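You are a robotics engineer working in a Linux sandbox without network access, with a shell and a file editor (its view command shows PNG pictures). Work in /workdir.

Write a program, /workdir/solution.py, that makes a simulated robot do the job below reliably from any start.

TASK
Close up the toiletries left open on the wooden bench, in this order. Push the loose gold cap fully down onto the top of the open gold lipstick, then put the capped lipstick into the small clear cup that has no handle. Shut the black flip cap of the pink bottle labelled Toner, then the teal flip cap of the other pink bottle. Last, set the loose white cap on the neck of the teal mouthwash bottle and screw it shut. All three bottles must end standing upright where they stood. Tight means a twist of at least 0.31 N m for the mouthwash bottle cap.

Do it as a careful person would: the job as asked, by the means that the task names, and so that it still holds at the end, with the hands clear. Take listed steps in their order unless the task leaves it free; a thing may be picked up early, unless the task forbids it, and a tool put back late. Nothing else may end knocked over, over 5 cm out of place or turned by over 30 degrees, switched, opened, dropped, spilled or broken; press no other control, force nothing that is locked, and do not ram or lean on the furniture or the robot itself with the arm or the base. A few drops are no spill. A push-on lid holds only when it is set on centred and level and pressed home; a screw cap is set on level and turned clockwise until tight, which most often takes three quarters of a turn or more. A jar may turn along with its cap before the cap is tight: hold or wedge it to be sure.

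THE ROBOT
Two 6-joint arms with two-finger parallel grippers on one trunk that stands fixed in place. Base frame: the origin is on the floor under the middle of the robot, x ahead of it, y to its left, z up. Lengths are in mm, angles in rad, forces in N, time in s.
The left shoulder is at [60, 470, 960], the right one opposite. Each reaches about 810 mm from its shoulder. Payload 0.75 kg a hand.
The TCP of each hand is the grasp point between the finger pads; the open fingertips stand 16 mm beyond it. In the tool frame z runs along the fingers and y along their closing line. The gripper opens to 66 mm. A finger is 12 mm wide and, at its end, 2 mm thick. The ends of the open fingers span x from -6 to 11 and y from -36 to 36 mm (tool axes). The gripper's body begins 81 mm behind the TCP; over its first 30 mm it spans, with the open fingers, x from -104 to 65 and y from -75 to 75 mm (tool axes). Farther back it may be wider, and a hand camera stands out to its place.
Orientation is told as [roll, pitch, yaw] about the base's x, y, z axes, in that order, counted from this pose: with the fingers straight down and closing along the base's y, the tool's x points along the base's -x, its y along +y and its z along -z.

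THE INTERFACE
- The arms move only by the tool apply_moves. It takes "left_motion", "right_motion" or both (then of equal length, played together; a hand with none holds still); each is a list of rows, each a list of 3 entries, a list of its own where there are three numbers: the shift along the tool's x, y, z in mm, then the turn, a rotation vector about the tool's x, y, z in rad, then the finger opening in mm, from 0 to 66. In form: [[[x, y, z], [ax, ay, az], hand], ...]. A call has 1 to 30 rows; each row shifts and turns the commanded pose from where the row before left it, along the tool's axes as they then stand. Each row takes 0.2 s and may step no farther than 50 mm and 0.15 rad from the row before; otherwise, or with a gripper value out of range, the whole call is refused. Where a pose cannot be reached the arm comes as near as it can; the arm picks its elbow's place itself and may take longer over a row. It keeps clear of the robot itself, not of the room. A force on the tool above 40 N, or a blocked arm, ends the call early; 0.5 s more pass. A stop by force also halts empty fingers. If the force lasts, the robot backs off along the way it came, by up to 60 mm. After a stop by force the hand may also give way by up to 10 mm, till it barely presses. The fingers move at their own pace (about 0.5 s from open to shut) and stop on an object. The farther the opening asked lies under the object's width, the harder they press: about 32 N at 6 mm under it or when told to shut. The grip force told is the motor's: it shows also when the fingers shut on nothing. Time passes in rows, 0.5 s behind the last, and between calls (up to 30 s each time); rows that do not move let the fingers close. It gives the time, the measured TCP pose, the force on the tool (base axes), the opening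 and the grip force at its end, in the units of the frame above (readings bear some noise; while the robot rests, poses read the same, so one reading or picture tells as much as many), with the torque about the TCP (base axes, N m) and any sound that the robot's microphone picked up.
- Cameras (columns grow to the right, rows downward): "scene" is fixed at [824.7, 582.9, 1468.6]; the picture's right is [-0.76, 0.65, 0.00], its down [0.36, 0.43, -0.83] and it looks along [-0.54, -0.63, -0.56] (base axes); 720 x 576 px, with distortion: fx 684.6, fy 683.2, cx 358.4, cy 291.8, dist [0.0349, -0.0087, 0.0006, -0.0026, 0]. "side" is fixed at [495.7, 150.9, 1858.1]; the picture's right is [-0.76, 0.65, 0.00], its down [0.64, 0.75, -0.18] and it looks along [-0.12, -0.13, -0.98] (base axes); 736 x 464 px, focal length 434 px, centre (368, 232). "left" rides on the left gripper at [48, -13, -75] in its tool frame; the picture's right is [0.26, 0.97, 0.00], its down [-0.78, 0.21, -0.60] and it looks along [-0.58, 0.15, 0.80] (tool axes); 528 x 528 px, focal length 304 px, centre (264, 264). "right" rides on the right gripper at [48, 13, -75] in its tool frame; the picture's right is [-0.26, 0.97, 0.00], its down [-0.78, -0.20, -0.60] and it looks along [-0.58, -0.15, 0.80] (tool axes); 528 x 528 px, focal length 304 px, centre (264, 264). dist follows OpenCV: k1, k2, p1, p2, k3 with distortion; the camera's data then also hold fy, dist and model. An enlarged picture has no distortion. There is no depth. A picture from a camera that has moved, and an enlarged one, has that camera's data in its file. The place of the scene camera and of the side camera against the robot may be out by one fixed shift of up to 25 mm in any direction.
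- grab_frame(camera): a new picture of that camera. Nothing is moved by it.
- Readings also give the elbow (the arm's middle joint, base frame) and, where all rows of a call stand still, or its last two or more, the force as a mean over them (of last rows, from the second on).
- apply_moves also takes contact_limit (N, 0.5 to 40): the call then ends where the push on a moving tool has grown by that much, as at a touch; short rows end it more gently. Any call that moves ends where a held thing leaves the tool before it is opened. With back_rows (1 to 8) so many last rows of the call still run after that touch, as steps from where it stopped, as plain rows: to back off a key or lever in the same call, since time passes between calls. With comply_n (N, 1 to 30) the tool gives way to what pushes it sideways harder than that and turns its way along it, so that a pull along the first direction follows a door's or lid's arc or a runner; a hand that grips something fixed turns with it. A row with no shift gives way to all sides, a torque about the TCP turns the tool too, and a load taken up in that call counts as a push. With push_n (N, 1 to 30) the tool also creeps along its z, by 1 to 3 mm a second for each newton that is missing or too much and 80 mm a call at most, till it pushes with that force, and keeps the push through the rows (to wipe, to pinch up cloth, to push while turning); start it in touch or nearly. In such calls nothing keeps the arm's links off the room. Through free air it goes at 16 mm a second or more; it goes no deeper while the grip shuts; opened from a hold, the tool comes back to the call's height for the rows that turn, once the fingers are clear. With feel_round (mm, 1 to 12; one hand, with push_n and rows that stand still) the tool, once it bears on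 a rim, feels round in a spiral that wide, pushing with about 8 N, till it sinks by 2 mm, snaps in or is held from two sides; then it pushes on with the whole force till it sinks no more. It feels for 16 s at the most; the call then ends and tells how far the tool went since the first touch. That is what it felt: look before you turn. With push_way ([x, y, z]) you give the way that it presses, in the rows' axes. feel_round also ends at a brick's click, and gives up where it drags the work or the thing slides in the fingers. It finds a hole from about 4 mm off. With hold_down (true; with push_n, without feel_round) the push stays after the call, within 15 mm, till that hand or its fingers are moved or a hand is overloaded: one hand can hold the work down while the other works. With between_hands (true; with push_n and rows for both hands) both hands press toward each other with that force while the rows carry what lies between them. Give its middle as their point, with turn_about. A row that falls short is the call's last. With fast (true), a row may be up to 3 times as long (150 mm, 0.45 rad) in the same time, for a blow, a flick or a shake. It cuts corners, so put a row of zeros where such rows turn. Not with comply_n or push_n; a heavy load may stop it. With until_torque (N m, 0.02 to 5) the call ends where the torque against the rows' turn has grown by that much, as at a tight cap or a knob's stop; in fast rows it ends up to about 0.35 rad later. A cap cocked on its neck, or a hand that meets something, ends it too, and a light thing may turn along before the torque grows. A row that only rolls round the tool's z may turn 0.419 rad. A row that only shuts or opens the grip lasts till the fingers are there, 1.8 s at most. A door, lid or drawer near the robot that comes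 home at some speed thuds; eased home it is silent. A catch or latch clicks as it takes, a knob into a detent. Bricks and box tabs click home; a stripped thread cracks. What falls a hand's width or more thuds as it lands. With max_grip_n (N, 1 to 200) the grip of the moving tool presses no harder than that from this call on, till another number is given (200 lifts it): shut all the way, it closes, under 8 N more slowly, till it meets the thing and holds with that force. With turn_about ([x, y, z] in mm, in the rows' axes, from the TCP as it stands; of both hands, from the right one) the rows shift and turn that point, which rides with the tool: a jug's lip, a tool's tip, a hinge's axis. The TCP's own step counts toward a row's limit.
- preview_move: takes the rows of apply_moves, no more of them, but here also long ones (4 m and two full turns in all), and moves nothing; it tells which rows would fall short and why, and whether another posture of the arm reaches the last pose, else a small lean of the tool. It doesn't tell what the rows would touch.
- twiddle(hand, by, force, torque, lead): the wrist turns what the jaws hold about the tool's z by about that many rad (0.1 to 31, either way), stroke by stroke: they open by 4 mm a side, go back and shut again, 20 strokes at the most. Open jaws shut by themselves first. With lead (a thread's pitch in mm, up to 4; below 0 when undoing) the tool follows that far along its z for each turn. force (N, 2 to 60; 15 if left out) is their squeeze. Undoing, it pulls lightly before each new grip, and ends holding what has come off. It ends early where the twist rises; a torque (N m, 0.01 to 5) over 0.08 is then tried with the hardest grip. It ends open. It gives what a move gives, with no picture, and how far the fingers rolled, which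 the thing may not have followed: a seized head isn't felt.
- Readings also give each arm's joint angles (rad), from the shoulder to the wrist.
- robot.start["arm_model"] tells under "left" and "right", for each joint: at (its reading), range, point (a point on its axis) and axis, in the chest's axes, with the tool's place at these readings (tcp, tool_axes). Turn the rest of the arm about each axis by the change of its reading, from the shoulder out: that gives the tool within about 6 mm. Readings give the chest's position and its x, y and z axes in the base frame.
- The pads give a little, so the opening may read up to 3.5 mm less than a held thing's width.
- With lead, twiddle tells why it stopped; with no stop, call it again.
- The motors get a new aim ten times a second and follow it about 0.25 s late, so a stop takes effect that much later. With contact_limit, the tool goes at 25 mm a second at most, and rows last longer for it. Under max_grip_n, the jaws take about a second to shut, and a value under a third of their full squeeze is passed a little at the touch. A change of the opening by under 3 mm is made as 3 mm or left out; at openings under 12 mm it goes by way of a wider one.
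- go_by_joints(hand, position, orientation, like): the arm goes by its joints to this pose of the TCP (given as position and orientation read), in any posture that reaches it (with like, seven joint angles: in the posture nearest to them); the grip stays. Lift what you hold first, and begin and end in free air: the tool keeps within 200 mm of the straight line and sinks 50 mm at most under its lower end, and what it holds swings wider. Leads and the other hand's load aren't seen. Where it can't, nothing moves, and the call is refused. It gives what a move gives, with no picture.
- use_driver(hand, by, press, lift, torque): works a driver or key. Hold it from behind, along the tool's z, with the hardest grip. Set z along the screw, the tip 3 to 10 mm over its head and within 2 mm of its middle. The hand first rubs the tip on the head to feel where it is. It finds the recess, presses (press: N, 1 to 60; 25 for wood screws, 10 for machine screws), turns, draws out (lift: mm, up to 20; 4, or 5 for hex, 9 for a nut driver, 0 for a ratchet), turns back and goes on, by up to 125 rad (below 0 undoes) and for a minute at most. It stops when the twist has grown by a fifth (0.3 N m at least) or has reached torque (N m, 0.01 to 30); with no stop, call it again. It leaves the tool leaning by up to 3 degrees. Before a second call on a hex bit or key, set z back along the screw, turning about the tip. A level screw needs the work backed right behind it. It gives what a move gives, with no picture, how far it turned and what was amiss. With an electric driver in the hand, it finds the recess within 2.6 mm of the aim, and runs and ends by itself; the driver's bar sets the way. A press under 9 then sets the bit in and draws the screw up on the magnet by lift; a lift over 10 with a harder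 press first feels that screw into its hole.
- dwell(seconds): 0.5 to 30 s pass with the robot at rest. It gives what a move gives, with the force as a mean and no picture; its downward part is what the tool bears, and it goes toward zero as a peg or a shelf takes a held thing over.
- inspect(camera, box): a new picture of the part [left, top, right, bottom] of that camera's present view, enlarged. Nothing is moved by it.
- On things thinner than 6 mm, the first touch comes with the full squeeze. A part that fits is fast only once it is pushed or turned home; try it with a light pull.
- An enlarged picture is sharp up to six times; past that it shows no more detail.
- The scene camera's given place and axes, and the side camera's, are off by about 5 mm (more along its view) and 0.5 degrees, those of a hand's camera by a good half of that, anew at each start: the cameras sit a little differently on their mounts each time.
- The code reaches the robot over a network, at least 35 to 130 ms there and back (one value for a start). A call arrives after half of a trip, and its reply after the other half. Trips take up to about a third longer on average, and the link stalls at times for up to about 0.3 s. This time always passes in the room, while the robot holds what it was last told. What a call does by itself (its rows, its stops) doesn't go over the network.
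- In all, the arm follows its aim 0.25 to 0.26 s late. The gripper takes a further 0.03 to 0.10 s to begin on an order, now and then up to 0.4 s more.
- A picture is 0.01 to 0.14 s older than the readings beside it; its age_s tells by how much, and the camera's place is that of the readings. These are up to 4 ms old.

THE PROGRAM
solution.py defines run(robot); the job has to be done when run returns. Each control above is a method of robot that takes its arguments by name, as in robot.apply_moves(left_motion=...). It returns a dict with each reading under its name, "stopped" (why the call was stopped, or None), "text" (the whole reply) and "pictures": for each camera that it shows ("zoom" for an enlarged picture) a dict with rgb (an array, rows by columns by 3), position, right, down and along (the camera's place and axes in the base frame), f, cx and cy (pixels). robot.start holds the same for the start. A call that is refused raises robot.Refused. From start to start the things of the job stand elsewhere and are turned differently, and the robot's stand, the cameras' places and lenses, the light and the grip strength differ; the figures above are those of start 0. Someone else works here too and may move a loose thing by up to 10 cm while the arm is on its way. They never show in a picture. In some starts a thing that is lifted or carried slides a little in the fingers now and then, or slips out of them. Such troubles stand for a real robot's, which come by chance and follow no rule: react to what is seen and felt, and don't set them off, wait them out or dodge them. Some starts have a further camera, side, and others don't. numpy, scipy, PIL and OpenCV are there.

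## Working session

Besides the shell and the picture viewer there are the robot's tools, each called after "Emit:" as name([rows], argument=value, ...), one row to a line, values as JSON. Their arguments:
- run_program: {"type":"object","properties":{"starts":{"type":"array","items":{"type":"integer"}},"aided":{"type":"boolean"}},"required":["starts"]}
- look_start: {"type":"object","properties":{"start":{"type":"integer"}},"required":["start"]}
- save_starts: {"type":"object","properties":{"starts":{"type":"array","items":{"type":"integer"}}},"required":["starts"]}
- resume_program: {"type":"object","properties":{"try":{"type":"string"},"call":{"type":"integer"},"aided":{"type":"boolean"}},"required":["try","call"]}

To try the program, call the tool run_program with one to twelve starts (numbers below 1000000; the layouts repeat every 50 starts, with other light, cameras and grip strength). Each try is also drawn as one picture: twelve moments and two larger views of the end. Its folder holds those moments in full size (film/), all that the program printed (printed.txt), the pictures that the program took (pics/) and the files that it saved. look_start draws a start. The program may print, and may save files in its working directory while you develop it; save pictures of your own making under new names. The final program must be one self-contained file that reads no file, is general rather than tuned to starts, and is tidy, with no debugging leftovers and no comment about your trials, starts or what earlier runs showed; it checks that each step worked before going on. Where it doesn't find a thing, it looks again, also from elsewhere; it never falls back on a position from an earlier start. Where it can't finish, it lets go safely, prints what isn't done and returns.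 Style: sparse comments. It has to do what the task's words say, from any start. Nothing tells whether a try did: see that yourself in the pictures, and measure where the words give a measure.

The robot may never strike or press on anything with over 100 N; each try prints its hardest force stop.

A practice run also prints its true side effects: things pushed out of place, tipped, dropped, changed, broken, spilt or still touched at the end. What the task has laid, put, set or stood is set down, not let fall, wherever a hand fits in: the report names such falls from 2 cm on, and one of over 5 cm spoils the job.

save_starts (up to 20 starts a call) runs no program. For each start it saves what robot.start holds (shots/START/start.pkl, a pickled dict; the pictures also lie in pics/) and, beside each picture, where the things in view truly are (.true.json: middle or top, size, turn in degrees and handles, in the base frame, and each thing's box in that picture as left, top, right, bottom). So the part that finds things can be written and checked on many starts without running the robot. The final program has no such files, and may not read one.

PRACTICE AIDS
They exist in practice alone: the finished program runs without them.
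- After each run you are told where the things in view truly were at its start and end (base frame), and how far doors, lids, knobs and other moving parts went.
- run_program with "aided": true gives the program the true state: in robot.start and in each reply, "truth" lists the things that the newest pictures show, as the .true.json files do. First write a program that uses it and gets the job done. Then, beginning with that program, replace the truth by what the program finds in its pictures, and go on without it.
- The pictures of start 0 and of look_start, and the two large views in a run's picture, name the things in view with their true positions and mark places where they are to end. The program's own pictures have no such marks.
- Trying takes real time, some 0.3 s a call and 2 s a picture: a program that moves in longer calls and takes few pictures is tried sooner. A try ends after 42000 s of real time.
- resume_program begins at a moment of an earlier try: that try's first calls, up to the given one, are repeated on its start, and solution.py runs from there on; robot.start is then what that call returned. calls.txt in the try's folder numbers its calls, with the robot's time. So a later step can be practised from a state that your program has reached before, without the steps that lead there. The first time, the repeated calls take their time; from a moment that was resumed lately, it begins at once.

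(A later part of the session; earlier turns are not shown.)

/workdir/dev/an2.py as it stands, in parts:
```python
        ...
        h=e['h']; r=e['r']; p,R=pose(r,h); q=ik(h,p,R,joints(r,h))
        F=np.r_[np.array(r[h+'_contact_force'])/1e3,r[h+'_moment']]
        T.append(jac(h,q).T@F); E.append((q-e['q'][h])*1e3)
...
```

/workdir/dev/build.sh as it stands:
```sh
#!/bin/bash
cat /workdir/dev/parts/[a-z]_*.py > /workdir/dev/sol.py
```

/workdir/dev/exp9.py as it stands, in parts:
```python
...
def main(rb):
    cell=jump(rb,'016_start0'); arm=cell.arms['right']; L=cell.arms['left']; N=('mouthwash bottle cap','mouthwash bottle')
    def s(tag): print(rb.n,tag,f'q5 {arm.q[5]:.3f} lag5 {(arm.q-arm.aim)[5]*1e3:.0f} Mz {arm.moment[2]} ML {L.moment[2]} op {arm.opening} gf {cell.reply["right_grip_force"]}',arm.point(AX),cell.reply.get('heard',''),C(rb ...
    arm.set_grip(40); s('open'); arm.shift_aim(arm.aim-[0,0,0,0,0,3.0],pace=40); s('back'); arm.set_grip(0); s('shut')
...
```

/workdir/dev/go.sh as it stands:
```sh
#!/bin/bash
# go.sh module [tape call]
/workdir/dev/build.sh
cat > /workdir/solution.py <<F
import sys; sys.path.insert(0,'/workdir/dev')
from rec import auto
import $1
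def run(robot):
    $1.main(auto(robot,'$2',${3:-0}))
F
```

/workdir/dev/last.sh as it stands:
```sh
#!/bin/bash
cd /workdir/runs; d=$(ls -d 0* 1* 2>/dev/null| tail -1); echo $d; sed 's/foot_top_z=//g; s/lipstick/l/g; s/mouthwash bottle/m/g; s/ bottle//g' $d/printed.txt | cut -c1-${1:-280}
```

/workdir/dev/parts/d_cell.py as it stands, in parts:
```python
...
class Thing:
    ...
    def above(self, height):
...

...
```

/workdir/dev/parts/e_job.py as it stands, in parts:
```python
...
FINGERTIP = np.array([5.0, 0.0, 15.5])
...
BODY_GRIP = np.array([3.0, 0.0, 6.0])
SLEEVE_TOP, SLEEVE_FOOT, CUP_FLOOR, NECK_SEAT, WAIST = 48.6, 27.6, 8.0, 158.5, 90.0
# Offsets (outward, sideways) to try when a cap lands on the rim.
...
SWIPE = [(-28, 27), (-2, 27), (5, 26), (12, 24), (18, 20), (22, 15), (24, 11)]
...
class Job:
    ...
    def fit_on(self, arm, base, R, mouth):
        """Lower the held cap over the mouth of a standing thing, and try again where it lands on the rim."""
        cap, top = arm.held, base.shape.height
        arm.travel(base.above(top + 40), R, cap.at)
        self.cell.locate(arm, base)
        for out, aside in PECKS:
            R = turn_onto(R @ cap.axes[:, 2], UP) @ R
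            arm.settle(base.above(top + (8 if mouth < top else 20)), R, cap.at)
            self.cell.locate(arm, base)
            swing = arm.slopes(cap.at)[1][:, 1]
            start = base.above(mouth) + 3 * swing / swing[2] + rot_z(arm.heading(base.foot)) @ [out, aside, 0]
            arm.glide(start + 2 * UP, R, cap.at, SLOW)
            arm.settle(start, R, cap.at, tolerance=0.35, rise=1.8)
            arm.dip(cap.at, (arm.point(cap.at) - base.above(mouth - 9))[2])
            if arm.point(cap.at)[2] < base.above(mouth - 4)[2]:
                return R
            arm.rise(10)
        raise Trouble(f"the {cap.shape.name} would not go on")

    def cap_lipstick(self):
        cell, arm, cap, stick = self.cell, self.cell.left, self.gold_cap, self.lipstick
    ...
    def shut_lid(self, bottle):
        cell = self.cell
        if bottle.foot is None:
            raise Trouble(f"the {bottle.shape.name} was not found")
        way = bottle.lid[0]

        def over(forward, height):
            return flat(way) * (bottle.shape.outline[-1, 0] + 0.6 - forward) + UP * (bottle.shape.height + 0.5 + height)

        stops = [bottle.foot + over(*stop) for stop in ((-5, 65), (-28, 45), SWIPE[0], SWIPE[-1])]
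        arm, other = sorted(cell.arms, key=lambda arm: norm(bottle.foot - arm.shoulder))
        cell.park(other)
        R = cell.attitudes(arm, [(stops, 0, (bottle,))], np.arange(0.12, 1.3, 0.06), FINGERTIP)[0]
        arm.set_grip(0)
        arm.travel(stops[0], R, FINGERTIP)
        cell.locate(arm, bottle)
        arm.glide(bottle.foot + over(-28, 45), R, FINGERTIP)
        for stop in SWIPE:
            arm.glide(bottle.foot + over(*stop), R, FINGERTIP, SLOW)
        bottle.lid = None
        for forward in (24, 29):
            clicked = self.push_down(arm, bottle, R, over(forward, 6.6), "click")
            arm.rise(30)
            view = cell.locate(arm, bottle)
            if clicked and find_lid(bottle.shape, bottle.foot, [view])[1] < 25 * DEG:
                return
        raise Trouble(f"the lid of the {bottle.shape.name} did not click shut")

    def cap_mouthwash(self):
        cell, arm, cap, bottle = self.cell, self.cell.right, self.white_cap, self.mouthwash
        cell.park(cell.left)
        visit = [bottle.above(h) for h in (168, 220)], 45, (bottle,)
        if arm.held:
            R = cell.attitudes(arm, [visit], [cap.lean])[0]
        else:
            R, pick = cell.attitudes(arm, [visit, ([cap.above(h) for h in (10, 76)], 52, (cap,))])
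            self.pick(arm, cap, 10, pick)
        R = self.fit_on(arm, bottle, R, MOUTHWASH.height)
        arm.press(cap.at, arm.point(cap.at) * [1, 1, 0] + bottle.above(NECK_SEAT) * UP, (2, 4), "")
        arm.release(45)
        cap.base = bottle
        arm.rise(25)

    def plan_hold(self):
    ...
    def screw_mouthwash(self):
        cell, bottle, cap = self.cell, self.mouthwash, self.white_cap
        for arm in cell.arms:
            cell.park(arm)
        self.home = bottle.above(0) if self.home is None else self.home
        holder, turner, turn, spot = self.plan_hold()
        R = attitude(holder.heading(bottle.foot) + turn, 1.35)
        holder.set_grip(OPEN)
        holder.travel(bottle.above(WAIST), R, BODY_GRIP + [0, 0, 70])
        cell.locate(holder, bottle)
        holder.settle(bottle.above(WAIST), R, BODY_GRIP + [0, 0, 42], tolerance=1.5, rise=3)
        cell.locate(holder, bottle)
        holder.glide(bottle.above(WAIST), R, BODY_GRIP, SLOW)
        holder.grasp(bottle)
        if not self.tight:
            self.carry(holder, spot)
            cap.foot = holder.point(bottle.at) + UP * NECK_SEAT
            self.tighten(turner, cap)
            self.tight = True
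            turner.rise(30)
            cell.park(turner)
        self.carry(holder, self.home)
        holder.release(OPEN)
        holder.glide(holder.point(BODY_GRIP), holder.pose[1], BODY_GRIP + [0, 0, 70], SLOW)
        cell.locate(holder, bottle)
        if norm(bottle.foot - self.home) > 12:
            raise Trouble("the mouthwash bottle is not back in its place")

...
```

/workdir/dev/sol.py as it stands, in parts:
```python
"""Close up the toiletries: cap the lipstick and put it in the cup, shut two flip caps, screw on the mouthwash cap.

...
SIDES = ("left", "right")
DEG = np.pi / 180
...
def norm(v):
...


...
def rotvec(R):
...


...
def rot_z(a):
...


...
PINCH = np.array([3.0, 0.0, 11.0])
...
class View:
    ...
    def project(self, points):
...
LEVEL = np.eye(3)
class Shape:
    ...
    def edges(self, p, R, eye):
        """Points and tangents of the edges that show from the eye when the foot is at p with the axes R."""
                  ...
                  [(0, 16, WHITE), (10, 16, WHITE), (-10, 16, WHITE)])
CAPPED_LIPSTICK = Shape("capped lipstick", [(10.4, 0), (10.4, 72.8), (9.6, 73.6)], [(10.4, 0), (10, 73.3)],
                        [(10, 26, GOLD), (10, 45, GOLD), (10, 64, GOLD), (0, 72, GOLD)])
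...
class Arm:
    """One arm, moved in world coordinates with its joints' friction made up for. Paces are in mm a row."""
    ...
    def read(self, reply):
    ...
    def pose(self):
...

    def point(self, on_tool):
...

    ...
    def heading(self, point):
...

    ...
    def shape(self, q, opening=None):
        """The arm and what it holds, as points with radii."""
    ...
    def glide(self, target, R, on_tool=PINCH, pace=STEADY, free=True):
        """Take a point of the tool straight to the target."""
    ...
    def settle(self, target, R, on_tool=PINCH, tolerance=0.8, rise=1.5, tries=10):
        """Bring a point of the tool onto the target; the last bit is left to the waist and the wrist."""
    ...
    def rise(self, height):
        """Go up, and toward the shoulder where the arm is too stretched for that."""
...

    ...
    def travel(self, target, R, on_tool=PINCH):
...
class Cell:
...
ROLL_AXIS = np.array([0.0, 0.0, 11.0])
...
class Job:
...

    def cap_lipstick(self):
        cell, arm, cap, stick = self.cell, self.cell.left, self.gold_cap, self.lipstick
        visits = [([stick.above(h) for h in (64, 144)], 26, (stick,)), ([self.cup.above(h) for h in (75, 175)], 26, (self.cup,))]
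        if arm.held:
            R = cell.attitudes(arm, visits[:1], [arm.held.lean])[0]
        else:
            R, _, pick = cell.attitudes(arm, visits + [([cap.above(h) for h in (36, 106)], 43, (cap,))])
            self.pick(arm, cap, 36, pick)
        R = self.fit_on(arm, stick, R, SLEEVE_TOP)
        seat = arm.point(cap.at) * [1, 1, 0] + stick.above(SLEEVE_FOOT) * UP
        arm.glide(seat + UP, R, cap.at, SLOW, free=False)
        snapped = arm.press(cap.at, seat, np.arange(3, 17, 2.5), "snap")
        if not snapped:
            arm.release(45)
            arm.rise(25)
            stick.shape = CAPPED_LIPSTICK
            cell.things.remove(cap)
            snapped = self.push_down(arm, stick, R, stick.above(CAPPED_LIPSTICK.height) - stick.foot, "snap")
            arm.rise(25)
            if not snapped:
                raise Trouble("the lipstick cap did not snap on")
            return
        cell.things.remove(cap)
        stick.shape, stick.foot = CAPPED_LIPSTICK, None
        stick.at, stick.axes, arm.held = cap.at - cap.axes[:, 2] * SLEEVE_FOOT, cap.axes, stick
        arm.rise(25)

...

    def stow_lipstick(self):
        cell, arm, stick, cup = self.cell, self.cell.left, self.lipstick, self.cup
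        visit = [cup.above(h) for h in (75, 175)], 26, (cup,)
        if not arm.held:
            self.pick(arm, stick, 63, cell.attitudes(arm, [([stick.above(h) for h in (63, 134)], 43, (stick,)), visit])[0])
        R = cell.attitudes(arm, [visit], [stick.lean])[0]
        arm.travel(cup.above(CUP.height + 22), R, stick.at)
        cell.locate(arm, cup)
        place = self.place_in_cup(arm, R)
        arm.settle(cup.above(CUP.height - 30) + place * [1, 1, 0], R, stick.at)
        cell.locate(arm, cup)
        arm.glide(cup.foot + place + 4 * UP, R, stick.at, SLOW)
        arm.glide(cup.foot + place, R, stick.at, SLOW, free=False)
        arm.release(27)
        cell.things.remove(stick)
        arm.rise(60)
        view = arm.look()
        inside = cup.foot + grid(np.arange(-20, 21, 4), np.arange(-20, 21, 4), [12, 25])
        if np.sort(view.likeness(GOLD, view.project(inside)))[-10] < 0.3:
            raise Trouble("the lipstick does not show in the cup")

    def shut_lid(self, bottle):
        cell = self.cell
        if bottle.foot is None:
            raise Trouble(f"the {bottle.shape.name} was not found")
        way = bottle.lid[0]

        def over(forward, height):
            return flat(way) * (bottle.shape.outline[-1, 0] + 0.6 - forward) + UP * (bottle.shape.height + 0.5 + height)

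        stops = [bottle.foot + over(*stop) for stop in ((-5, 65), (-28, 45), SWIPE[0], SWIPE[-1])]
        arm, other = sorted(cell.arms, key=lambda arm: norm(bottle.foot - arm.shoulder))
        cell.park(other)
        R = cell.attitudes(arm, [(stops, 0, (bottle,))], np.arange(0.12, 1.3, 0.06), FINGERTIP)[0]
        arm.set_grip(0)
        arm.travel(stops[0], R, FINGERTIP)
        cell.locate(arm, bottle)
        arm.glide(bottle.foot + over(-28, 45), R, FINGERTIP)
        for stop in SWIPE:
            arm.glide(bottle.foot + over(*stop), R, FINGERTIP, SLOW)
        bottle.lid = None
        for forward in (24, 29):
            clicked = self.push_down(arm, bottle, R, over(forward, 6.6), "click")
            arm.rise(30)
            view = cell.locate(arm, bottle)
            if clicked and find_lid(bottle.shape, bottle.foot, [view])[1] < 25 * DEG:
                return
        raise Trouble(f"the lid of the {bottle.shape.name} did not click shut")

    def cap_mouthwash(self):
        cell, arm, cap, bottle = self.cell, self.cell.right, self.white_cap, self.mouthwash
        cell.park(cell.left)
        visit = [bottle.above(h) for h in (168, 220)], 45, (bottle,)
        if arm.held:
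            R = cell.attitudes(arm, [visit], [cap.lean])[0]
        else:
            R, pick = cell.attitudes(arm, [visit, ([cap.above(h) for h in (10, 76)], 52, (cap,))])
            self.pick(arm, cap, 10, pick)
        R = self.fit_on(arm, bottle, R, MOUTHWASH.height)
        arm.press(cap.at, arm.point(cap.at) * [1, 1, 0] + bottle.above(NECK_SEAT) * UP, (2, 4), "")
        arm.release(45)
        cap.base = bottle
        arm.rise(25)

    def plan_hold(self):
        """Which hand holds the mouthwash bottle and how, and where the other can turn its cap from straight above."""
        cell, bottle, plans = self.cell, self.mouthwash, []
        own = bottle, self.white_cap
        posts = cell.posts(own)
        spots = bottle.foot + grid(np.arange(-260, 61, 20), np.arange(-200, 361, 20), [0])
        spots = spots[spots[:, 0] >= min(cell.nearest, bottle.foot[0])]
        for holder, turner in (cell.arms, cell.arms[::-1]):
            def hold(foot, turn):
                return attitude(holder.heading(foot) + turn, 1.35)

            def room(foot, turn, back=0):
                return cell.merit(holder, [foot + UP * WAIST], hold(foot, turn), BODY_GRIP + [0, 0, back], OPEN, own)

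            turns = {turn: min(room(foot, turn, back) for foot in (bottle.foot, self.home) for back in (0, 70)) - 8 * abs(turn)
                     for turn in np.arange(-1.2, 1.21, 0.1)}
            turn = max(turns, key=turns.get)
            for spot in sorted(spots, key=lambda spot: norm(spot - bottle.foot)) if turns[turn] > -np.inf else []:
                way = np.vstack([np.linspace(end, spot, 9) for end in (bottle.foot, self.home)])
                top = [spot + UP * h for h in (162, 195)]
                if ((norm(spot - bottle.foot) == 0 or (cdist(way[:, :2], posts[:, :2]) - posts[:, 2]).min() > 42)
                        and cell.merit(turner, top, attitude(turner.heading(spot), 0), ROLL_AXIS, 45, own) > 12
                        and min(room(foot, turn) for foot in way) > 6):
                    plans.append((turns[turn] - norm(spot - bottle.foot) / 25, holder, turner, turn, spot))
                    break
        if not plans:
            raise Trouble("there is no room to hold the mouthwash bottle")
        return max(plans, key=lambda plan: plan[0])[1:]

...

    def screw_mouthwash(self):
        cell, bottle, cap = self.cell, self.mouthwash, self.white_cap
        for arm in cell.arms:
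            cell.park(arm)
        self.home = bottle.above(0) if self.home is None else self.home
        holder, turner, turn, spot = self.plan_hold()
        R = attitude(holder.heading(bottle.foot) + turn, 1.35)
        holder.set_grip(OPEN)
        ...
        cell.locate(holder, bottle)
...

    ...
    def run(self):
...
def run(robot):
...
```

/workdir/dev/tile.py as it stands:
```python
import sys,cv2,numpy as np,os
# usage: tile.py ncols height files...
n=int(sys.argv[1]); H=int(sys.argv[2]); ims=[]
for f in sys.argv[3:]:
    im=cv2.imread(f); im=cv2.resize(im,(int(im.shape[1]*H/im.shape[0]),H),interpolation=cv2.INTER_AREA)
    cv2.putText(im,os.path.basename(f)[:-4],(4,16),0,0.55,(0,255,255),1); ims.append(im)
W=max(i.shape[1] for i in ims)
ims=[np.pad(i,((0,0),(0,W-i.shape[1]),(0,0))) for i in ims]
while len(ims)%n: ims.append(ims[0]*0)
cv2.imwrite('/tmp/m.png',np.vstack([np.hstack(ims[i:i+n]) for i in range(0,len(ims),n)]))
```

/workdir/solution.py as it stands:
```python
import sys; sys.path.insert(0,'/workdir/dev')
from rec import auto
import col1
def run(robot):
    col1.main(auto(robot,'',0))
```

```bash
cd /workdir/dev; cat > tr.py <<'E'
"""dev wrapper: runs the job with a trace in log.txt"""
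import sol, traceback, functools, os
from sol import *
np.set_printoptions(precision=1,suppress=True,linewidth=250)
S=type('S',(),dict(rb=None,f=None,depth=0,last={},job=None))
def log(*a):
    if S.f: print(f'[{S.rb.n} {S.rb.t:.0f}]',*a,file=S.f,flush=True)
NAMES={'capped lipstick':'lipstick'}
def truth(shape):
    t=S.rb.truth.get(NAMES.get(shape.name,shape.name))
    return None if t is None else t
def tfoot(shape):
    t=truth(shape)
    return np.full(3,np.nan) if t is None else np.r_[t['centre'][:2],t['foot_top_z'][0]]
def changes():
    out=[]
    for n,t in S.rb.truth.items():
        now=np.r_[t['centre'],t.get('tilt',0),t.get('now',0)]
        if n in S.last and abs(now-S.last[n]).max()<1.5: continue
        if n in S.last: out.append(f"{n.replace('bottle','b').replace('mouthwash','mw')} {now[:3].astype(int)}"+(f" t{t['tilt']}" if t.get('tilt') else '')+(f" a{t['now']}" if 'now' in t else ''))
        S.last[n]=now
    return ' T: '+'; '.join(out) if out else ''
def wrap(cls,name,fmt,quiet=False):
    if not hasattr(cls,name): return
    f=getattr(cls,name)
    @functools.wraps(f)
    def g(self,*a,**k):
        d=S.depth; S.depth+=quiet
        try: r=f(self,*a,**k)
        except Trouble as e:
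            S.depth=d; log(name,'TROUBLE',e,changes()); raise
        S.depth=d
        if d==0: log(name,fmt(self,r,*a,**k),changes())
        return r
    setattr(cls,name,g)
def rel(arm,v,P): return rot_z(arm.heading(P)).T@v
def f_move(arm,r,target,R,on_tool=PINCH,*a,**k): return f"{arm.side[0]} to {target-[0,0,arm.calibration.bench]} miss {rel(arm,arm.point(on_tool)-target,target)} ang {norm(rotvec(R.T@arm.pose[1]))/DEG:.1f}"
def draw(v,shape,p,R,col):
    pts=shape.edges(p,R,v.p)[0]
    for u in v.project(pts)[::2]: cv2.circle(v.img,(int(u[0]*16),int(u[1]*16)),14,col,-1,cv2.LINE_AA,4)
def f_locate(cell,r,arm,thing,*a,**k):
    s=f"{thing.shape.name} {thing.foot[:2]} moved {(thing.foot-S.before)[:2]} err {(thing.foot-tfoot(thing.shape))} fit {S.fit:.2f} seen {cell.calibration.play[arm.side].any()}"
    if arm.held: h=arm.held; s+=f" | held at {h.at} lean {np.arctan2(h.axes[0,2],-h.axes[2,2])/DEG:.1f} side {h.axes[1,2]/DEG:.1f} err {arm.point(h.at)-tfoot(h.shape)}"
    return s
def install():
    if hasattr(sol,'traced'): return
    sol.traced=True
    wrap(Arm,'travel',f_move,True); wrap(Arm,'glide',f_move,True); wrap(Arm,'settle',f_move,True)
    wrap(Arm,'dip',lambda arm,r,on,depth:f"{depth:.1f} at {arm.point(on)-[0,0,arm.calibration.bench]}",True)
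    wrap(Arm,'rise',lambda arm,r,h:f"{h} op {arm.opening}",True)
    wrap(Arm,'grasp',lambda arm,r,t,*a:f"{t.shape.name} op {arm.opening} at {t.at} lean {t.lean:.2f}",True)
    wrap(Arm,'release',lambda arm,r,o:f"op {arm.opening}",True)
    wrap(Arm,'roll',lambda arm,r,a:f"q5 {arm.q[5]:.2f} Mz {arm.moment[2]} other {arm.cell.arms[arm is arm.cell.left].moment[2]} op {arm.opening} {arm.point(ROLL_AXIS)}",True)
    press=Arm.press
    def p(arm,on,spot,forces,*a,**k):
        def gen():
            for F in forces:
                log('   press',F,rel(arm,arm.point(on)-spot,spot),'F',S.force[arm.side],'op',arm.opening,arm.cell.heard,changes()); yield F
        return press(arm,on,spot,gen(),*a,**k)
    Arm.press=p
    wrap(Arm,'press',lambda arm,r,on,spot,*a,**k:f"-> {r} {rel(arm,arm.point(on)-spot,spot)}",True)
    take=Cell.take
    def t(cell,reply):
        S.force={s:np.array(reply[s+'_contact_force']) for s in SIDES}
        if reply.get('heard'): log('HEARD',reply['heard'])
        if reply.get('stopped'): log('STOPPED',reply['stopped'])
        return take(cell,reply)
    Cell.take=t
    refine=sol.refine
    def rf(shape,foot,views,*a,**k):
        r=refine(shape,foot,views,*a,**k); S.fit=r[1]; S.found=r[0]; S.close=views[0]; return r
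    sol.refine=rf
    locate=Cell.locate
    def lo(cell,arm,thing,*a,**k):
        S.before=thing.foot; S.close=None
        try: return locate(cell,arm,thing,*a,**k)
        finally:
            v=S.close
            if v is not None and S.f:
                v.img=v.rgb.copy(); draw(v,thing.shape,S.found,LEVEL,(0,255,0))
                if arm.held: draw(v,arm.held.shape,arm.point(arm.held.at),arm.pose[1]@arm.held.axes,(255,0,255))
                cv2.imwrite(f'L{S.rb.n:03d}.jpg',v.img[...,::-1])
    Cell.locate=lo
    wrap(Cell,'locate',f_locate,True)
    wrap(Cell,'survey',lambda c,r,*a:f"bench {c.calibration.bench:.1f} n {len(c.calibration.sightings)} "+'; '.join(f"{t.shape.name} {None if t.foot is None else (t.foot-tfoot(t.shape))[:2]} {'' if t.lid is None else np.array(t.lid)/DEG}" for t in c.things),True)
    for n in ('cap_lipstick','stow_lipstick','shut_lid','cap_mouthwash','screw_mouthwash','recover','carry','tighten','plan_hold'):
        wrap(Job,n,lambda j,r,*a,**k:'DONE ==========' if r is None else str(r[2:]))
def main(rb):
    S.rb=rb; S.f=open('log.txt','w') if rb.robot else sys.stdout; S.last={}; S.depth=0; install()
    try: sol.run(rb)
    except Exception: log(traceback.format_exc()); traceback.print_exc()
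    log('END',changes())
import sys
E
cat > lg.sh <<'E'
#!/bin/bash
# lg.sh [run-prefix] : the log of a run (newest by default)
cd /workdir/runs; d=$(ls -d ${1:-[0-9]}* | tail -1); echo $d; cat $d/log.txt | sed 's/lipstick/l/g; s/mouthwash bottle/mw/g; s/ bottle//g; s/\[ */[/g; s/  */ /g'
E
chmod +x lg.sh; ./go.sh tr; python3 -c "import tr"
```

```text
(no output)
```

Emit:
run_program(starts=[0], aided=true)

```text
start 0: the program ran to its end; ended at 502 s after 256 calls; force stops 0; side effects: none; picture: runs/021_start0/film.png
truly, at the start (base frame, mm): lipstick middle [403.0, 67.0, 884.0], turned -78.0 degrees; rinsing cup middle [539.0, 305.0, 898.0], turned -80.0 degrees; toner bottle lid middle [563.0, 30.0, 1009.0], turned to 100.0 degrees (shut 0.0, open 150.0); cleanser bottle lid middle [496.0, -200.0, 1016.0], turned to 100.0 degrees (shut 0.0, open 150.0); mouthwash bottle middle [332.0, -113.0, 934.0], turned -174.0 degrees; mouthwash bottle cap middle [380.0, -190.0, 858.0], turned 90.0 degrees; lipstick cap middle [420.0, 220.0, 873.0], turned 90.0 degrees; cleanser bottle middle [520.0, -200.0, 924.0], turned 90.0 degrees; toner bottle middle [540.0, 30.0, 921.0], turned -90.0 degrees; bath thermometer power button middle [585.0, 172.0, 865.0], slid to -0.0 (shut 0.0, open 2.0); bath thermometer middle [585.0, 90.0, 857.0], turned -90.0 degrees; nail buffer middle [610.0, -110.0, 861.0], turned 82.0 degrees
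truly, at the end (base frame, mm): lipstick middle [542.0, 304.0, 889.0], turned -47.0 degrees; rinsing cup middle [539.0, 305.0, 898.0], turned -81.0 degrees; toner bottle lid middle [563.0, 30.0, 1009.0], turned to 100.0 degrees (shut 0.0, open 150.0); cleanser bottle lid middle [521.0, -200.0, 1002.0], turned to -0.0 degrees (shut 0.0, open 150.0); mouthwash bottle middle [330.0, -108.0, 934.0], turned -174.0 degrees; lipstick cap middle [542.0, 304.0, 906.0], turned 106.0 degrees; mouthwash bottle cap middle [330.0, -108.0, 1014.0], turned -178.0 degrees; cleanser bottle middle [520.0, -200.0, 925.0], turned 90.0 degrees; rechargeable battery middle [600.0, -577.0, 857.0], turned 90.0 degrees; bangle middle [620.0, 435.0, 853.0], turned 90.0 degrees; rechargeable battery middle [600.0, -603.0, 857.0], turned 90.0 degrees; bangle middle [620.0, 510.0, 853.0], turned 90.0 degrees; blusher brush middle [600.0, -340.0, 863.0], turned 95.0 degrees; rechargeable battery middle [600.0, -629.0, 857.0], turned 90.0 degrees
truly, parts that move: toner bottle lid turns from 0 (shut) to 150 (open) degrees: 100 at the start, 100 to 100 on the way, 100 at the end; cleanser bottle lid turns from 0 (shut) to 150 (open) degrees: 100 at the start, -0 to 100 on the way, -0 at the end; bath thermometer power button slides from 0 (shut) to 2 (open) mm: -0 at the start, -0 to -0 on the way, -0 at the end; wax heater dial turns from 0 (shut) to 140 (open) degrees: 0 at the start, 0 to 0 on the way, 0 at the end; label printer print button slides from 0 (shut) to 2 (open) mm: -0 at the start, -0 to -0 on the way, -0 at the end; steriliser box start button slides from 0 (shut) to 2 (open) mm: -0 at the start, -0 to -0 on the way, -0 at the end; brush washer power button slides from 0 (shut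) to 2 (open) mm: -0 at the start, -0 to -0 on the way, -0 at the end; steriliser box lid turns from 0 (shut) to 105 (open) degrees: -0 at the start, -0 to -0 on the way, -0 at the end
shut the toner: the toner bottle is not where it was
Not done: shut the toner
```

```bash
cd /workdir/dev; ./lg.sh | cut -c1-260
```

```text
021_start0
[46 78] survey bench 850.6 n 14 l cap [-2. -1.2] ; l [-2.3 -0.9] ; rinsing cup [-1.7 -1.6] ; toner [-2.4 -1.1] [-4. 97.]; cleanser [-2.9 -1.3] [182. 100.]; mw [-2.7 -1.3] ; mw cap [-2.8 -1.3] 
[48 113] travel l to [418. 218.8 106. ] miss [0.4 -0.7 0.5] ang 0.2 
[50 113] locate l cap [417.6 218.8] moved [-0.4 0.1] err [-2.4 -1.2 0.6] fit 0.86 seen True 
[51 117] settle l to [417.6 218.8 60.2] miss [0.6 -0.3 0.8] ang 0.2 
[53 117] locate l cap [417.8 218.8] moved [0.2 -0. ] err [-2.2 -1.2 0.6] fit 0.86 seen True 
[54 121] glide l to [417.8 218.8 39.2] miss [0.1 0.8 0.8] ang 0.5 
[55 122] settle l to [417.8 218.8 36.2] miss [0.6 -0.5 -0.1] ang 0.2 
[56 124] grasp l cap op 19.8 at [5.8 0. 46.8] lean 0.06 
[57 126] rise 25 op 19.8 T: l cap [419 220 897]
[58 132] travel l to [400.7 66.1 107.6] miss [-0.6 -0.1 -2. ] ang 0.3 T: l cap [403 67 979]; rechargeable battery [600 -577 857] t90
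[60 132] locate l [400.9 65.7] moved [0.3 -0.5] err [-2.1 -1.3 0.6] fit 0.80 seen True | held at [6.2 0.2 46.5] lean -3.8 side -0.2 err [-2.6 -0.5 0.3] 
[61 135] settle l to [400.9 65.7 75.6] miss [-0.5 -0.2 -1.4] ang 0.2 T: l cap [403 67 947]
[63 135] locate l [401.1 65.5] moved [0.2 -0.2] err [-1.9 -1.5 0.6] fit 0.81 seen True | held at [6.3 0.2 46.6] lean -3.9 side -0.3 err [-1.9 -1.2 0.7] 
[64 138] glide l to [401.3 65.4 53.9] miss [-0.7 0.1 -1.4] ang 0.2 T: l cap [403 67 926]
[65 140] settle l to [401.3 65.4 51.9] miss [0. 0. 1.] ang 0.1 
[66 142] dip 13.0 at [400.5 66.3 40.6] T: l cap [403 67 914] t1
[67 145] glide l to [400.5 66.3 28.9] miss [0.4 1.8 0.5] ang 0.3 T: l cap [404 68 902]
[67 145] press 3.0 [0.4 1.8 1.5] F [-0.1 1. -1.9] op 19.8 [] 
[68 146] press 5.5 [0.2 1.3 1.2] F [3. -4.6 9.2] op 19.8 [] 
[69 147] press 8.0 [-0. 1. 1.1] F [0.7 -0.3 10.3] op 19.8 [] 
[70 148] HEARD snap
[70 148] press 10.5 [-0.5 1.1 0.3] F [8.1 -7.4 12.7] op 19.8 ['snap'] 
[71 149] press -> True [-1.2 0.9 0.4] 
[72 151] rise 25 op 19.8 T: l [404 69 909]; l cap [404 69 926]
[72 151] cap_l DONE ========== 
[74 160] travel l to [537.3 303.4 117.2] miss [0.9 -0.1 1.1] ang 0.3 T: l [540 304 1002] t1; l cap [540 304 1019] t1
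[76 160] locate rinsing cup [538. 303.6] moved [0.7 0.2] err [-1. -1.4 0.6] fit 0.72 seen True | held at [7.1 0.3 74.8] lean -3.4 side -0.2 err [-0.4 -0.9 1.2] 
[78 166] settle l to [539. 303.3 65.3] miss [-0.6 -0.3 -0.1] ang 0.4 T: l [540 304 949] t1; l cap [539 304 966] t1
[80 166] locate rinsing cup [537.8 303.5] moved [-0.2 -0.1] err [-1.2 -1.5 0.6] fit 0.73 seen True | held at [7.1 0.2 74.5] lean -2.8 side -0.0 err [-1.2 -1.1 0.8] 
[81 172] glide l to [538.8 303.1 12.4] miss [0.9 0. -0.3] ang 0.4 T: l [541 304 895] t1; l cap [540 304 913] t1
[82 173] glide l to [538.8 303.1 8.4] miss [1.3 -0.2 1.7] ang 0.2 T: l [541 304 893] t1; l cap [541 304 911] t1
[84 176] release op 26.6 T: l [541 304 889]; l cap [541 304 906]
[85 178] rise 60 op 26.6 
[86 178] stow_l DONE ========== 
[88 185] travel l to [559.6 27.3 207.4] miss [-1.8 2. -0.4] ang 0.6 
[90 185] locate TROUBLE the toner is not where it was 
[90 185] shut_lid TROUBLE the toner is not where it was 
[92 189] rise 40 op 0.0 
[94 192] rise 40 op 65.9 
[129 266] survey bench 850.2 n 36 rinsing cup None ; toner [-2.2 -1.7] [2. 100.]; cleanser [-2.7 -1.6] [178. 100.]; mw [-2.5 -2.1] ; mw cap [-2.3 -1.3] T: rechargeable battery [600 -629 857] t90
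[129 266] recover DONE ========== 
[131 299] travel r to [494.4 -200.8 213.8] miss [0.3 0. -2.5] ang 0.3 
[133 299] locate cleanser [517.5 -201.4] moved [0.3 0.2] err [-2.5 -1.4 0.2] fit 0.71 seen True 
[134 302] glide r to [471.6 -199.8 193.8] miss [0.3 0.9 -2. ] ang 0.3 
[135 305] glide r to [471.6 -199.8 175.8] miss [-0.1 -0.7 0.1] ang 0.2 
[136 308] glide r to [497.6 -200.7 175.8] miss [0.2 0.2 -0.2] ang 0.2 T: cleanser b lid [506 -200 1017] a68.5
[137 309] glide r to [504.6 -201. 174.8] miss [-1.2 0.3 0.7] ang 0.1 T: cleanser b lid [510 -200 1016] a55.9
[138 311] glide r to [511.6 -201.2 172.8] miss [0.1 0.8 0.4] ang 0.3 T: cleanser b lid [513 -200 1014] a43.6
[139 313] glide r to [517.6 -201.4 168.8] miss [-1.3 -0.3 2.1] ang 0.2 T: cleanser b lid [516 -200 1011] a30.5
[140 315] glide r to [521.6 -201.6 163.8] miss [-1. 0.3 -1.1] ang 0.3 T: cleanser b lid [519 -200 1008] a18.9
[141 317] glide r to [523.6 -201.6 159.8] miss [-0.3 0.3 -0.1] ang 0.4 T: cleanser b lid [519 -200 1006] a13.5
[142 318] settle r to [523.6 -201.6 159.4] miss [-0.4 0.3 0.5] ang 0.4 
[143 320] dip 4.0 at [524. -201.1 156.5] T: cleanser b lid [520 -200 1004] a5.4
[143 320] press 3 [0.6 0.3 1.1] F [0.3 0.3 -1. ] op 0.0 [] 
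[144 322] HEARD click
[144 322] press 5 [0.5 -0.2 -1.1] F [10.9 6.8 15.3] op 0.0 ['click'] T: cleanser b lid [519 -201 1002] a-0.0
[145 323] press -> True [0.2 -0.2 -0.7] 
[146 325] rise 30 op 0.0 T: cleanser b lid [521 -200 1002] a-0.0
[148 325] locate cleanser [517.5 -201.5] moved [0. -0.1] err [-2.5 -1.5 0.2] fit 0.67 seen True 
[148 325] shut_lid DONE ========== 
[150 332] travel r to [377.7 -191.3 75.7] miss [-0.6 -0.7 0.3] ang 0.2 
[152 332] locate mw cap [377.8 -191.5] moved [0.1 -0.1] err [-2.2 -1.5 0.2] fit 0.93 seen True 
[153 336] settle r to [377.8 -191.5 29.7] miss [-0.1 0.1 0.7] ang 0.2 
[155 336] locate mw cap [377.4 -191.6] moved [-0.4 -0.1] err [-2.6 -1.6 0.2] fit 0.87 seen True 
[156 340] glide r to [377.4 -191.6 13.2] miss [-0.2 0.1 0.1] ang 0.1 
[157 342] settle r to [377.4 -191.6 10.2] miss [0.2 -0.6 -0.4] ang 0.2 
[158 344] grasp mw cap op 28.2 at [6.4 0. 20.1] lean 0.36 
[159 346] rise 25 op 28.2 T: mw b cap [381 -190 884]
[160 350] travel r to [329.5 -115.1 208.2] miss [-0. 2.6 0.6] ang 0.2 T: mw b cap [329 -112 1066]
[162 350] locate mw [329. -115.1] moved [-0.4 -0. ] err [-3. -2.1 0.2] fit 0.84 seen True | held at [6.5 -0.2 21.3] lean -20.5 side -0.2 err [-1.5 -1.1 -0.4] 
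[166 359] settle r to [329. -115.1 188.2] miss [0. -0.2 0.6] ang 0.2 T: mw b cap [331 -114 1048]
[168 359] locate mw [328.9 -115.2] moved [-0.1 -0.1] err [-3.1 -2.2 0.2] fit 0.82 seen True | held at [6.6 -0.1 21.3] lean -21.0 side 0.1 err [-1.5 -0.6 -0.8] 
[169 364] glide r to [328.6 -115.6 173.2] miss [-0.2 -0.2 -0.1] ang 0.2 T: mw b cap [331 -114 1032]; bangle [620 435 853]
[176 375] settle r to [328.6 -115.6 171.2] miss [0.2 0.1 1.5] ang 0.2 
[177 378] dip 13.5 at [329.9 -113.8 158. ] T: mw b cap [332 -112 1017] t1
[177 378] press 2 [0. 0. -0.6] F [1. 1.1 -2.9] op 28.2 [] 
[178 379] press 4 [-0.1 0.1 -0.8] F [2.8 4.2 10.7] op 28.2 [] 
[180 381] press -> False [-0.3 -0.1 -0.7] 
[182 384] release op 45.1 T: mw b [330 -115 934]; mw b cap [330 -115 1016]
[183 386] rise 25 op 45.1 T: bangle [620 510 853]
[183 386] cap_mouthwash DONE ========== 
[184 390] travel r to [310.1 -470. 290. ] miss [0.2 -1.4 0.2] ang 0.3 
[184 390] plan_hold (np.float64(1.1102230246251565e-15), array([328.9, -115.2, 850.2])) 
[186 397] travel l to [328.9 -115.2 90.2] miss [-1.2 -0.9 1.5] ang 0.2 T: rechargeable battery [600 -603 857] t90
[188 397] locate mw [328.7 -116.5] moved [-0.2 -1.3] err [-1.3 -1.5 0.2] fit 0.48 seen True 
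[191 405] settle l to [328.7 -116.5 90. ] miss [-0.2 1.4 -0.8] ang 0.4 
[193 405] locate mw [332.4 -120.7] moved [3.7 -4.3] err [2.4 -5.7 0.2] fit 0.43 seen True 
[194 411] glide l to [332.4 -120.7 89.7] miss [-0.2 1.5 -1.7] ang 0.4 
[195 413] grasp mw op 55.7 at [89.2 -0. 25.9] lean 1.35 T: mw b [333 -114 934]; mw b cap [334 -113 1017]
[196 415] glide l to [333.3 -120.3 9.7] miss [3.5 -0.6 2.8] ang 0.9 T: mw b [334 -115 947] t1; mw b cap [334 -114 1029] t1
[197 416] glide l to [333.3 -120.3 9.7] miss [3. 0.4 2.4] ang 0.8 
[198 418] glide l to [333.3 -120.3 9.7] miss [1.6 0.4 0.6] ang 0.5 T: mw b [334 -114 945] t1; mw b cap [334 -113 1027] t1
[199 420] glide l to [333.3 -120.3 9.7] miss [1. 0.4 0.2] ang 0.4 
[200 421] glide l to [328.9 -115.2 9.7] miss [0.7 -1.1 -3.8] ang 0.1 T: mw b [328 -109 940] t1; mw b cap [329 -109 1023] t1
[200 421] settle l to [328.9 -115.2 6.7] miss [0.7 -1.1 -0.8] ang 0.1 
[201 423] glide l to [328.9 -115.2 -0.3] miss [0.6 0.6 0.1] ang 0.3 T: mw b [329 -109 934]; mw b cap [330 -108 1017]
[202 424] carry DONE ========== 
[205 433] travel r to [330.2 -115.2 194.3] miss [0.1 -0.8 0.2] ang 0.2 
[207 433] locate mw cap [327.2 -109.8] moved [-3. 5.5] err [-2.8 -1.8 -0.2] fit 0.92 seen True 
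[208 438] glide r to [327.2 -109.8 167.3] miss [0.1 -0.8 -0.7] ang 0.2 
[210 442] settle r to [327.2 -109.8 164.3] miss [0.2 0.1 -0.3] ang 0.2 
[212 444] roll q5 -2.39 Mz 0.03 other -0.06 op 28.2 [328.1 -109.6 1014.7] 
[213 445] roll q5 -2.25 Mz 0.07 other -0.13 op 28.2 [328.1 -109.7 1014.7] 
[214 446] roll q5 -2.12 Mz 0.1 other -0.07 op 28.2 [328.2 -109.7 1014.7] 
[215 447] roll q5 -1.97 Mz 0.07 other -0.05 op 28.2 [328.3 -109.8 1014.7] 
[216 448] roll q5 -1.83 Mz 0.04 other -0.04 op 28.2 [328.3 -109.9 1014.7] 
[217 449] roll q5 -1.70 Mz 0.07 other 0.04 op 28.2 [328.3 -110.1 1014.3] 
[218 450] roll q5 -1.56 Mz 0.06 other -0.01 op 28.2 [328.3 -110.2 1014.3] 
[219 451] roll q5 -1.42 Mz 0.04 other -0.05 op 28.2 [328.2 -110.3 1014.5] 
[220 452] roll q5 -1.27 Mz 0.08 other -0.03 op 28.2 [328.3 -110.3 1014.5] 
[221 453] roll q5 -1.13 Mz 0.11 other -0.02 op 28.2 [328.4 -110.3 1014.6] 
[222 454] roll q5 -0.99 Mz 0.09 other -0.01 op 28.2 [328.4 -110.3 1014.6] T: mw b [331 -109 935]
[223 455] roll q5 -0.86 Mz 0.05 other -0.06 op 28.2 [328.3 -110.4 1014.5] 
[224 456] roll q5 -0.72 Mz 0.07 other -0.06 op 28.2 [328.4 -110.3 1014.5] 
[225 457] roll q5 -0.58 Mz 0.07 other -0.05 op 28.2 [328.4 -110.3 1014.6] 
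[226 458] roll q5 -0.44 Mz 0.07 other -0.05 op 28.2 [328.4 -110.3 1014.6] 
[227 459] roll q5 -0.30 Mz 0.07 other -0.01 op 28.2 [328.4 -110.3 1014.6] 
[228 460] roll q5 -0.16 Mz 0.07 other -0.06 op 28.2 [328.3 -110.3 1014.5] 
[229 461] roll q5 -0.01 Mz 0.07 other 0.0 op 28.2 [328.3 -110.3 1014.5] 
[230 462] roll q5 0.13 Mz 0.13 other -0.02 op 28.2 [328.3 -110.3 1014.5] 
[231 463] roll q5 0.26 Mz 0.07 other -0.02 op 28.2 [328.2 -110.3 1014.4] 
[232 464] roll q5 0.41 Mz 0.07 other 0.01 op 28.2 [328.2 -110.3 1014.4] 
[233 465] roll q5 0.54 Mz 0.08 other 0.0 op 28.2 [328.2 -110.3 1014.4] 
[234 466] roll q5 0.68 Mz 0.08 other -0.02 op 28.2 [328. -110.4 1014.4] 
[235 467] roll q5 0.82 Mz 0.06 other 0.01 op 28.2 [328. -110.4 1014.4] 
[236 468] roll q5 0.96 Mz 0.06 other 0.0 op 28.2 [328. -110.3 1014.5] T: mw b [331 -109 937]
[237 470] roll q5 1.10 Mz 0.08 other -0.01 op 28.2 [328. -110.3 1014.5] 
[238 470] roll q5 1.25 Mz 0.04 other 0.03 op 28.2 [328. -110.3 1014.5] 
[239 472] roll q5 1.39 Mz 0.09 other 0.02 op 28.2 [328. -110.3 1014.5] 
[240 472] roll q5 1.52 Mz 0.07 other 0.03 op 28.2 [328. -110.2 1014.5] 
[241 474] roll q5 1.66 Mz 0.08 other 0.05 op 28.2 [328.1 -110.1 1014.4] 
[242 475] roll q5 1.80 Mz 0.24 other -0.17 op 28.2 [328. -110.1 1014.3] 
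[243 475] roll q5 1.85 Mz 0.28 other -0.17 op 28.2 [327.8 -110.2 1014.3] 
[244 476] roll q5 1.88 Mz 0.36 other -0.27 op 28.2 [327.5 -110.2 1014.3] 
[245 477] roll q5 1.93 Mz 0.45 other -0.36 op 28.2 [327.6 -110.1 1014.3] 
[246 478] roll q5 1.98 Mz 0.48 other -0.32 op 28.2 [327.9 -109.9 1014.3] 
[248 480] release op 45.1 
[248 480] tighten DONE ========== 
[249 483] rise 30 op 45.1 
[250 487] travel r to [310.1 -470. 290. ] miss [1.3 0. 0.9] ang 0.2 
[250 487] carry DONE ========== 
[252 489] release op 65.9 T: mw b [330 -108 934]; mw b cap [330 -108 1014]
[253 494] glide l to [329.8 -115.4 89.3] miss [0.3 1.9 -1.8] ang 0.2 
[255 494] locate mw [330.1 -111.9] moved [-0.6 3.2] err [0.1 -3.9 0.5] fit 0.54 seen True 
[255 494] screw_mouthwash DONE ========== 
[256 502] travel l to [310.1 470. 290. ] miss [-1.4 -1. 1.2] ang 0.7 T: rechargeable battery [600 -629 857] t90
[256 502] END 
```

```bash
cd /workdir/dev; python3 tile.py 6 270 ../runs/021_start0/L*.jpg
```

```text
(no output)
```

View /tmp/m.png

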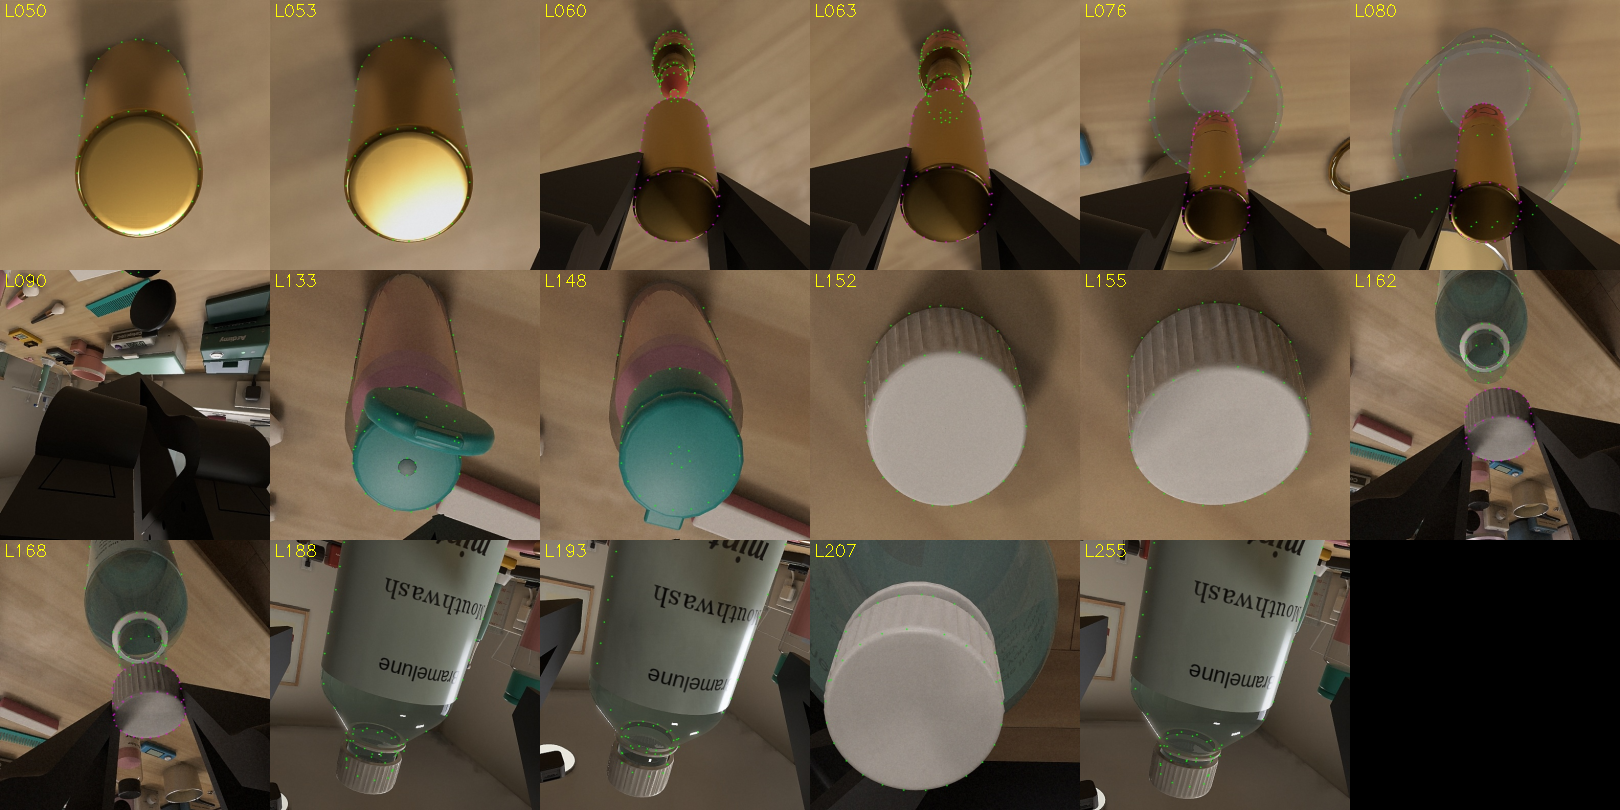

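```bash
cd /workdir/dev; python3 - <<'E'
p='/workdir/dev/parts/e_job.py'; s=open(p).read()
s=s.replace("48.6, 27.6, 8.0, 158.5","48.6, 27.6, 5.0, 158.5")
s=s.replace('''        stops = [bottle.foot + over(*stop) for stop in ((-5, 65), (-28, 45), SWIPE[0], SWIPE[-1])]
''','''        stops = [bottle.foot + over(*stop) for stop in ((17, 45), (-28, 45), SWIPE[0], SWIPE[-1])]
        stand_off = FINGERTIP + [0, 0, 45]
''')
s=s.replace('''        arm.travel(stops[0], R, FINGERTIP)
        cell.locate(arm, bottle)
''','''        arm.travel(stops[0], R, stand_off)
        cell.locate(arm, bottle)
''')
s=s.replace('''            arm.rise(30)
            view = cell.locate(arm, bottle)
''','''            arm.rise(10)
            arm.glide(bottle.foot + over(17, 25), R, stand_off)
            view = cell.locate(arm, bottle)
''')
s=s.replace('''        cap.base = bottle
        arm.rise(25)
''','''        cap.base, cap.foot = bottle, cap.above(NECK_SEAT)
        arm.rise(30)
        cell.locate(arm, cap)
        bottle.foot = cap.foot - UP * NECK_SEAT
''')
s=s.replace('''        R = self.fit_on(arm, bottle, R, MOUTHWASH.height)
''','''        R = self.fit_on(arm, bottle, R, MOUTHWASH.height)
        self.home = bottle.foot
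''')
s=s.replace("        self.home = bottle.above(0) if self.home is None else self.home\n","")
s=s.replace('''        cell.locate(holder, bottle)
        holder.settle(bottle.above(WAIST), R, BODY_GRIP + [0, 0, 42], tolerance=1.5, rise=3)
        cell.locate(holder, bottle)
        holder.glide(bottle.above(WAIST), R, BODY_GRIP, SLOW)
''','''        foot = bottle.foot
        cell.locate(holder, bottle)
        bottle.foot = foot
        holder.settle(bottle.above(WAIST), R, BODY_GRIP + [0, 0, 35], rise=3)
        holder.glide(bottle.above(WAIST), R, BODY_GRIP, SLOW)
''')
open(p,'w').write(s)
E
./go.sh tr
```

```text
(no output)
```

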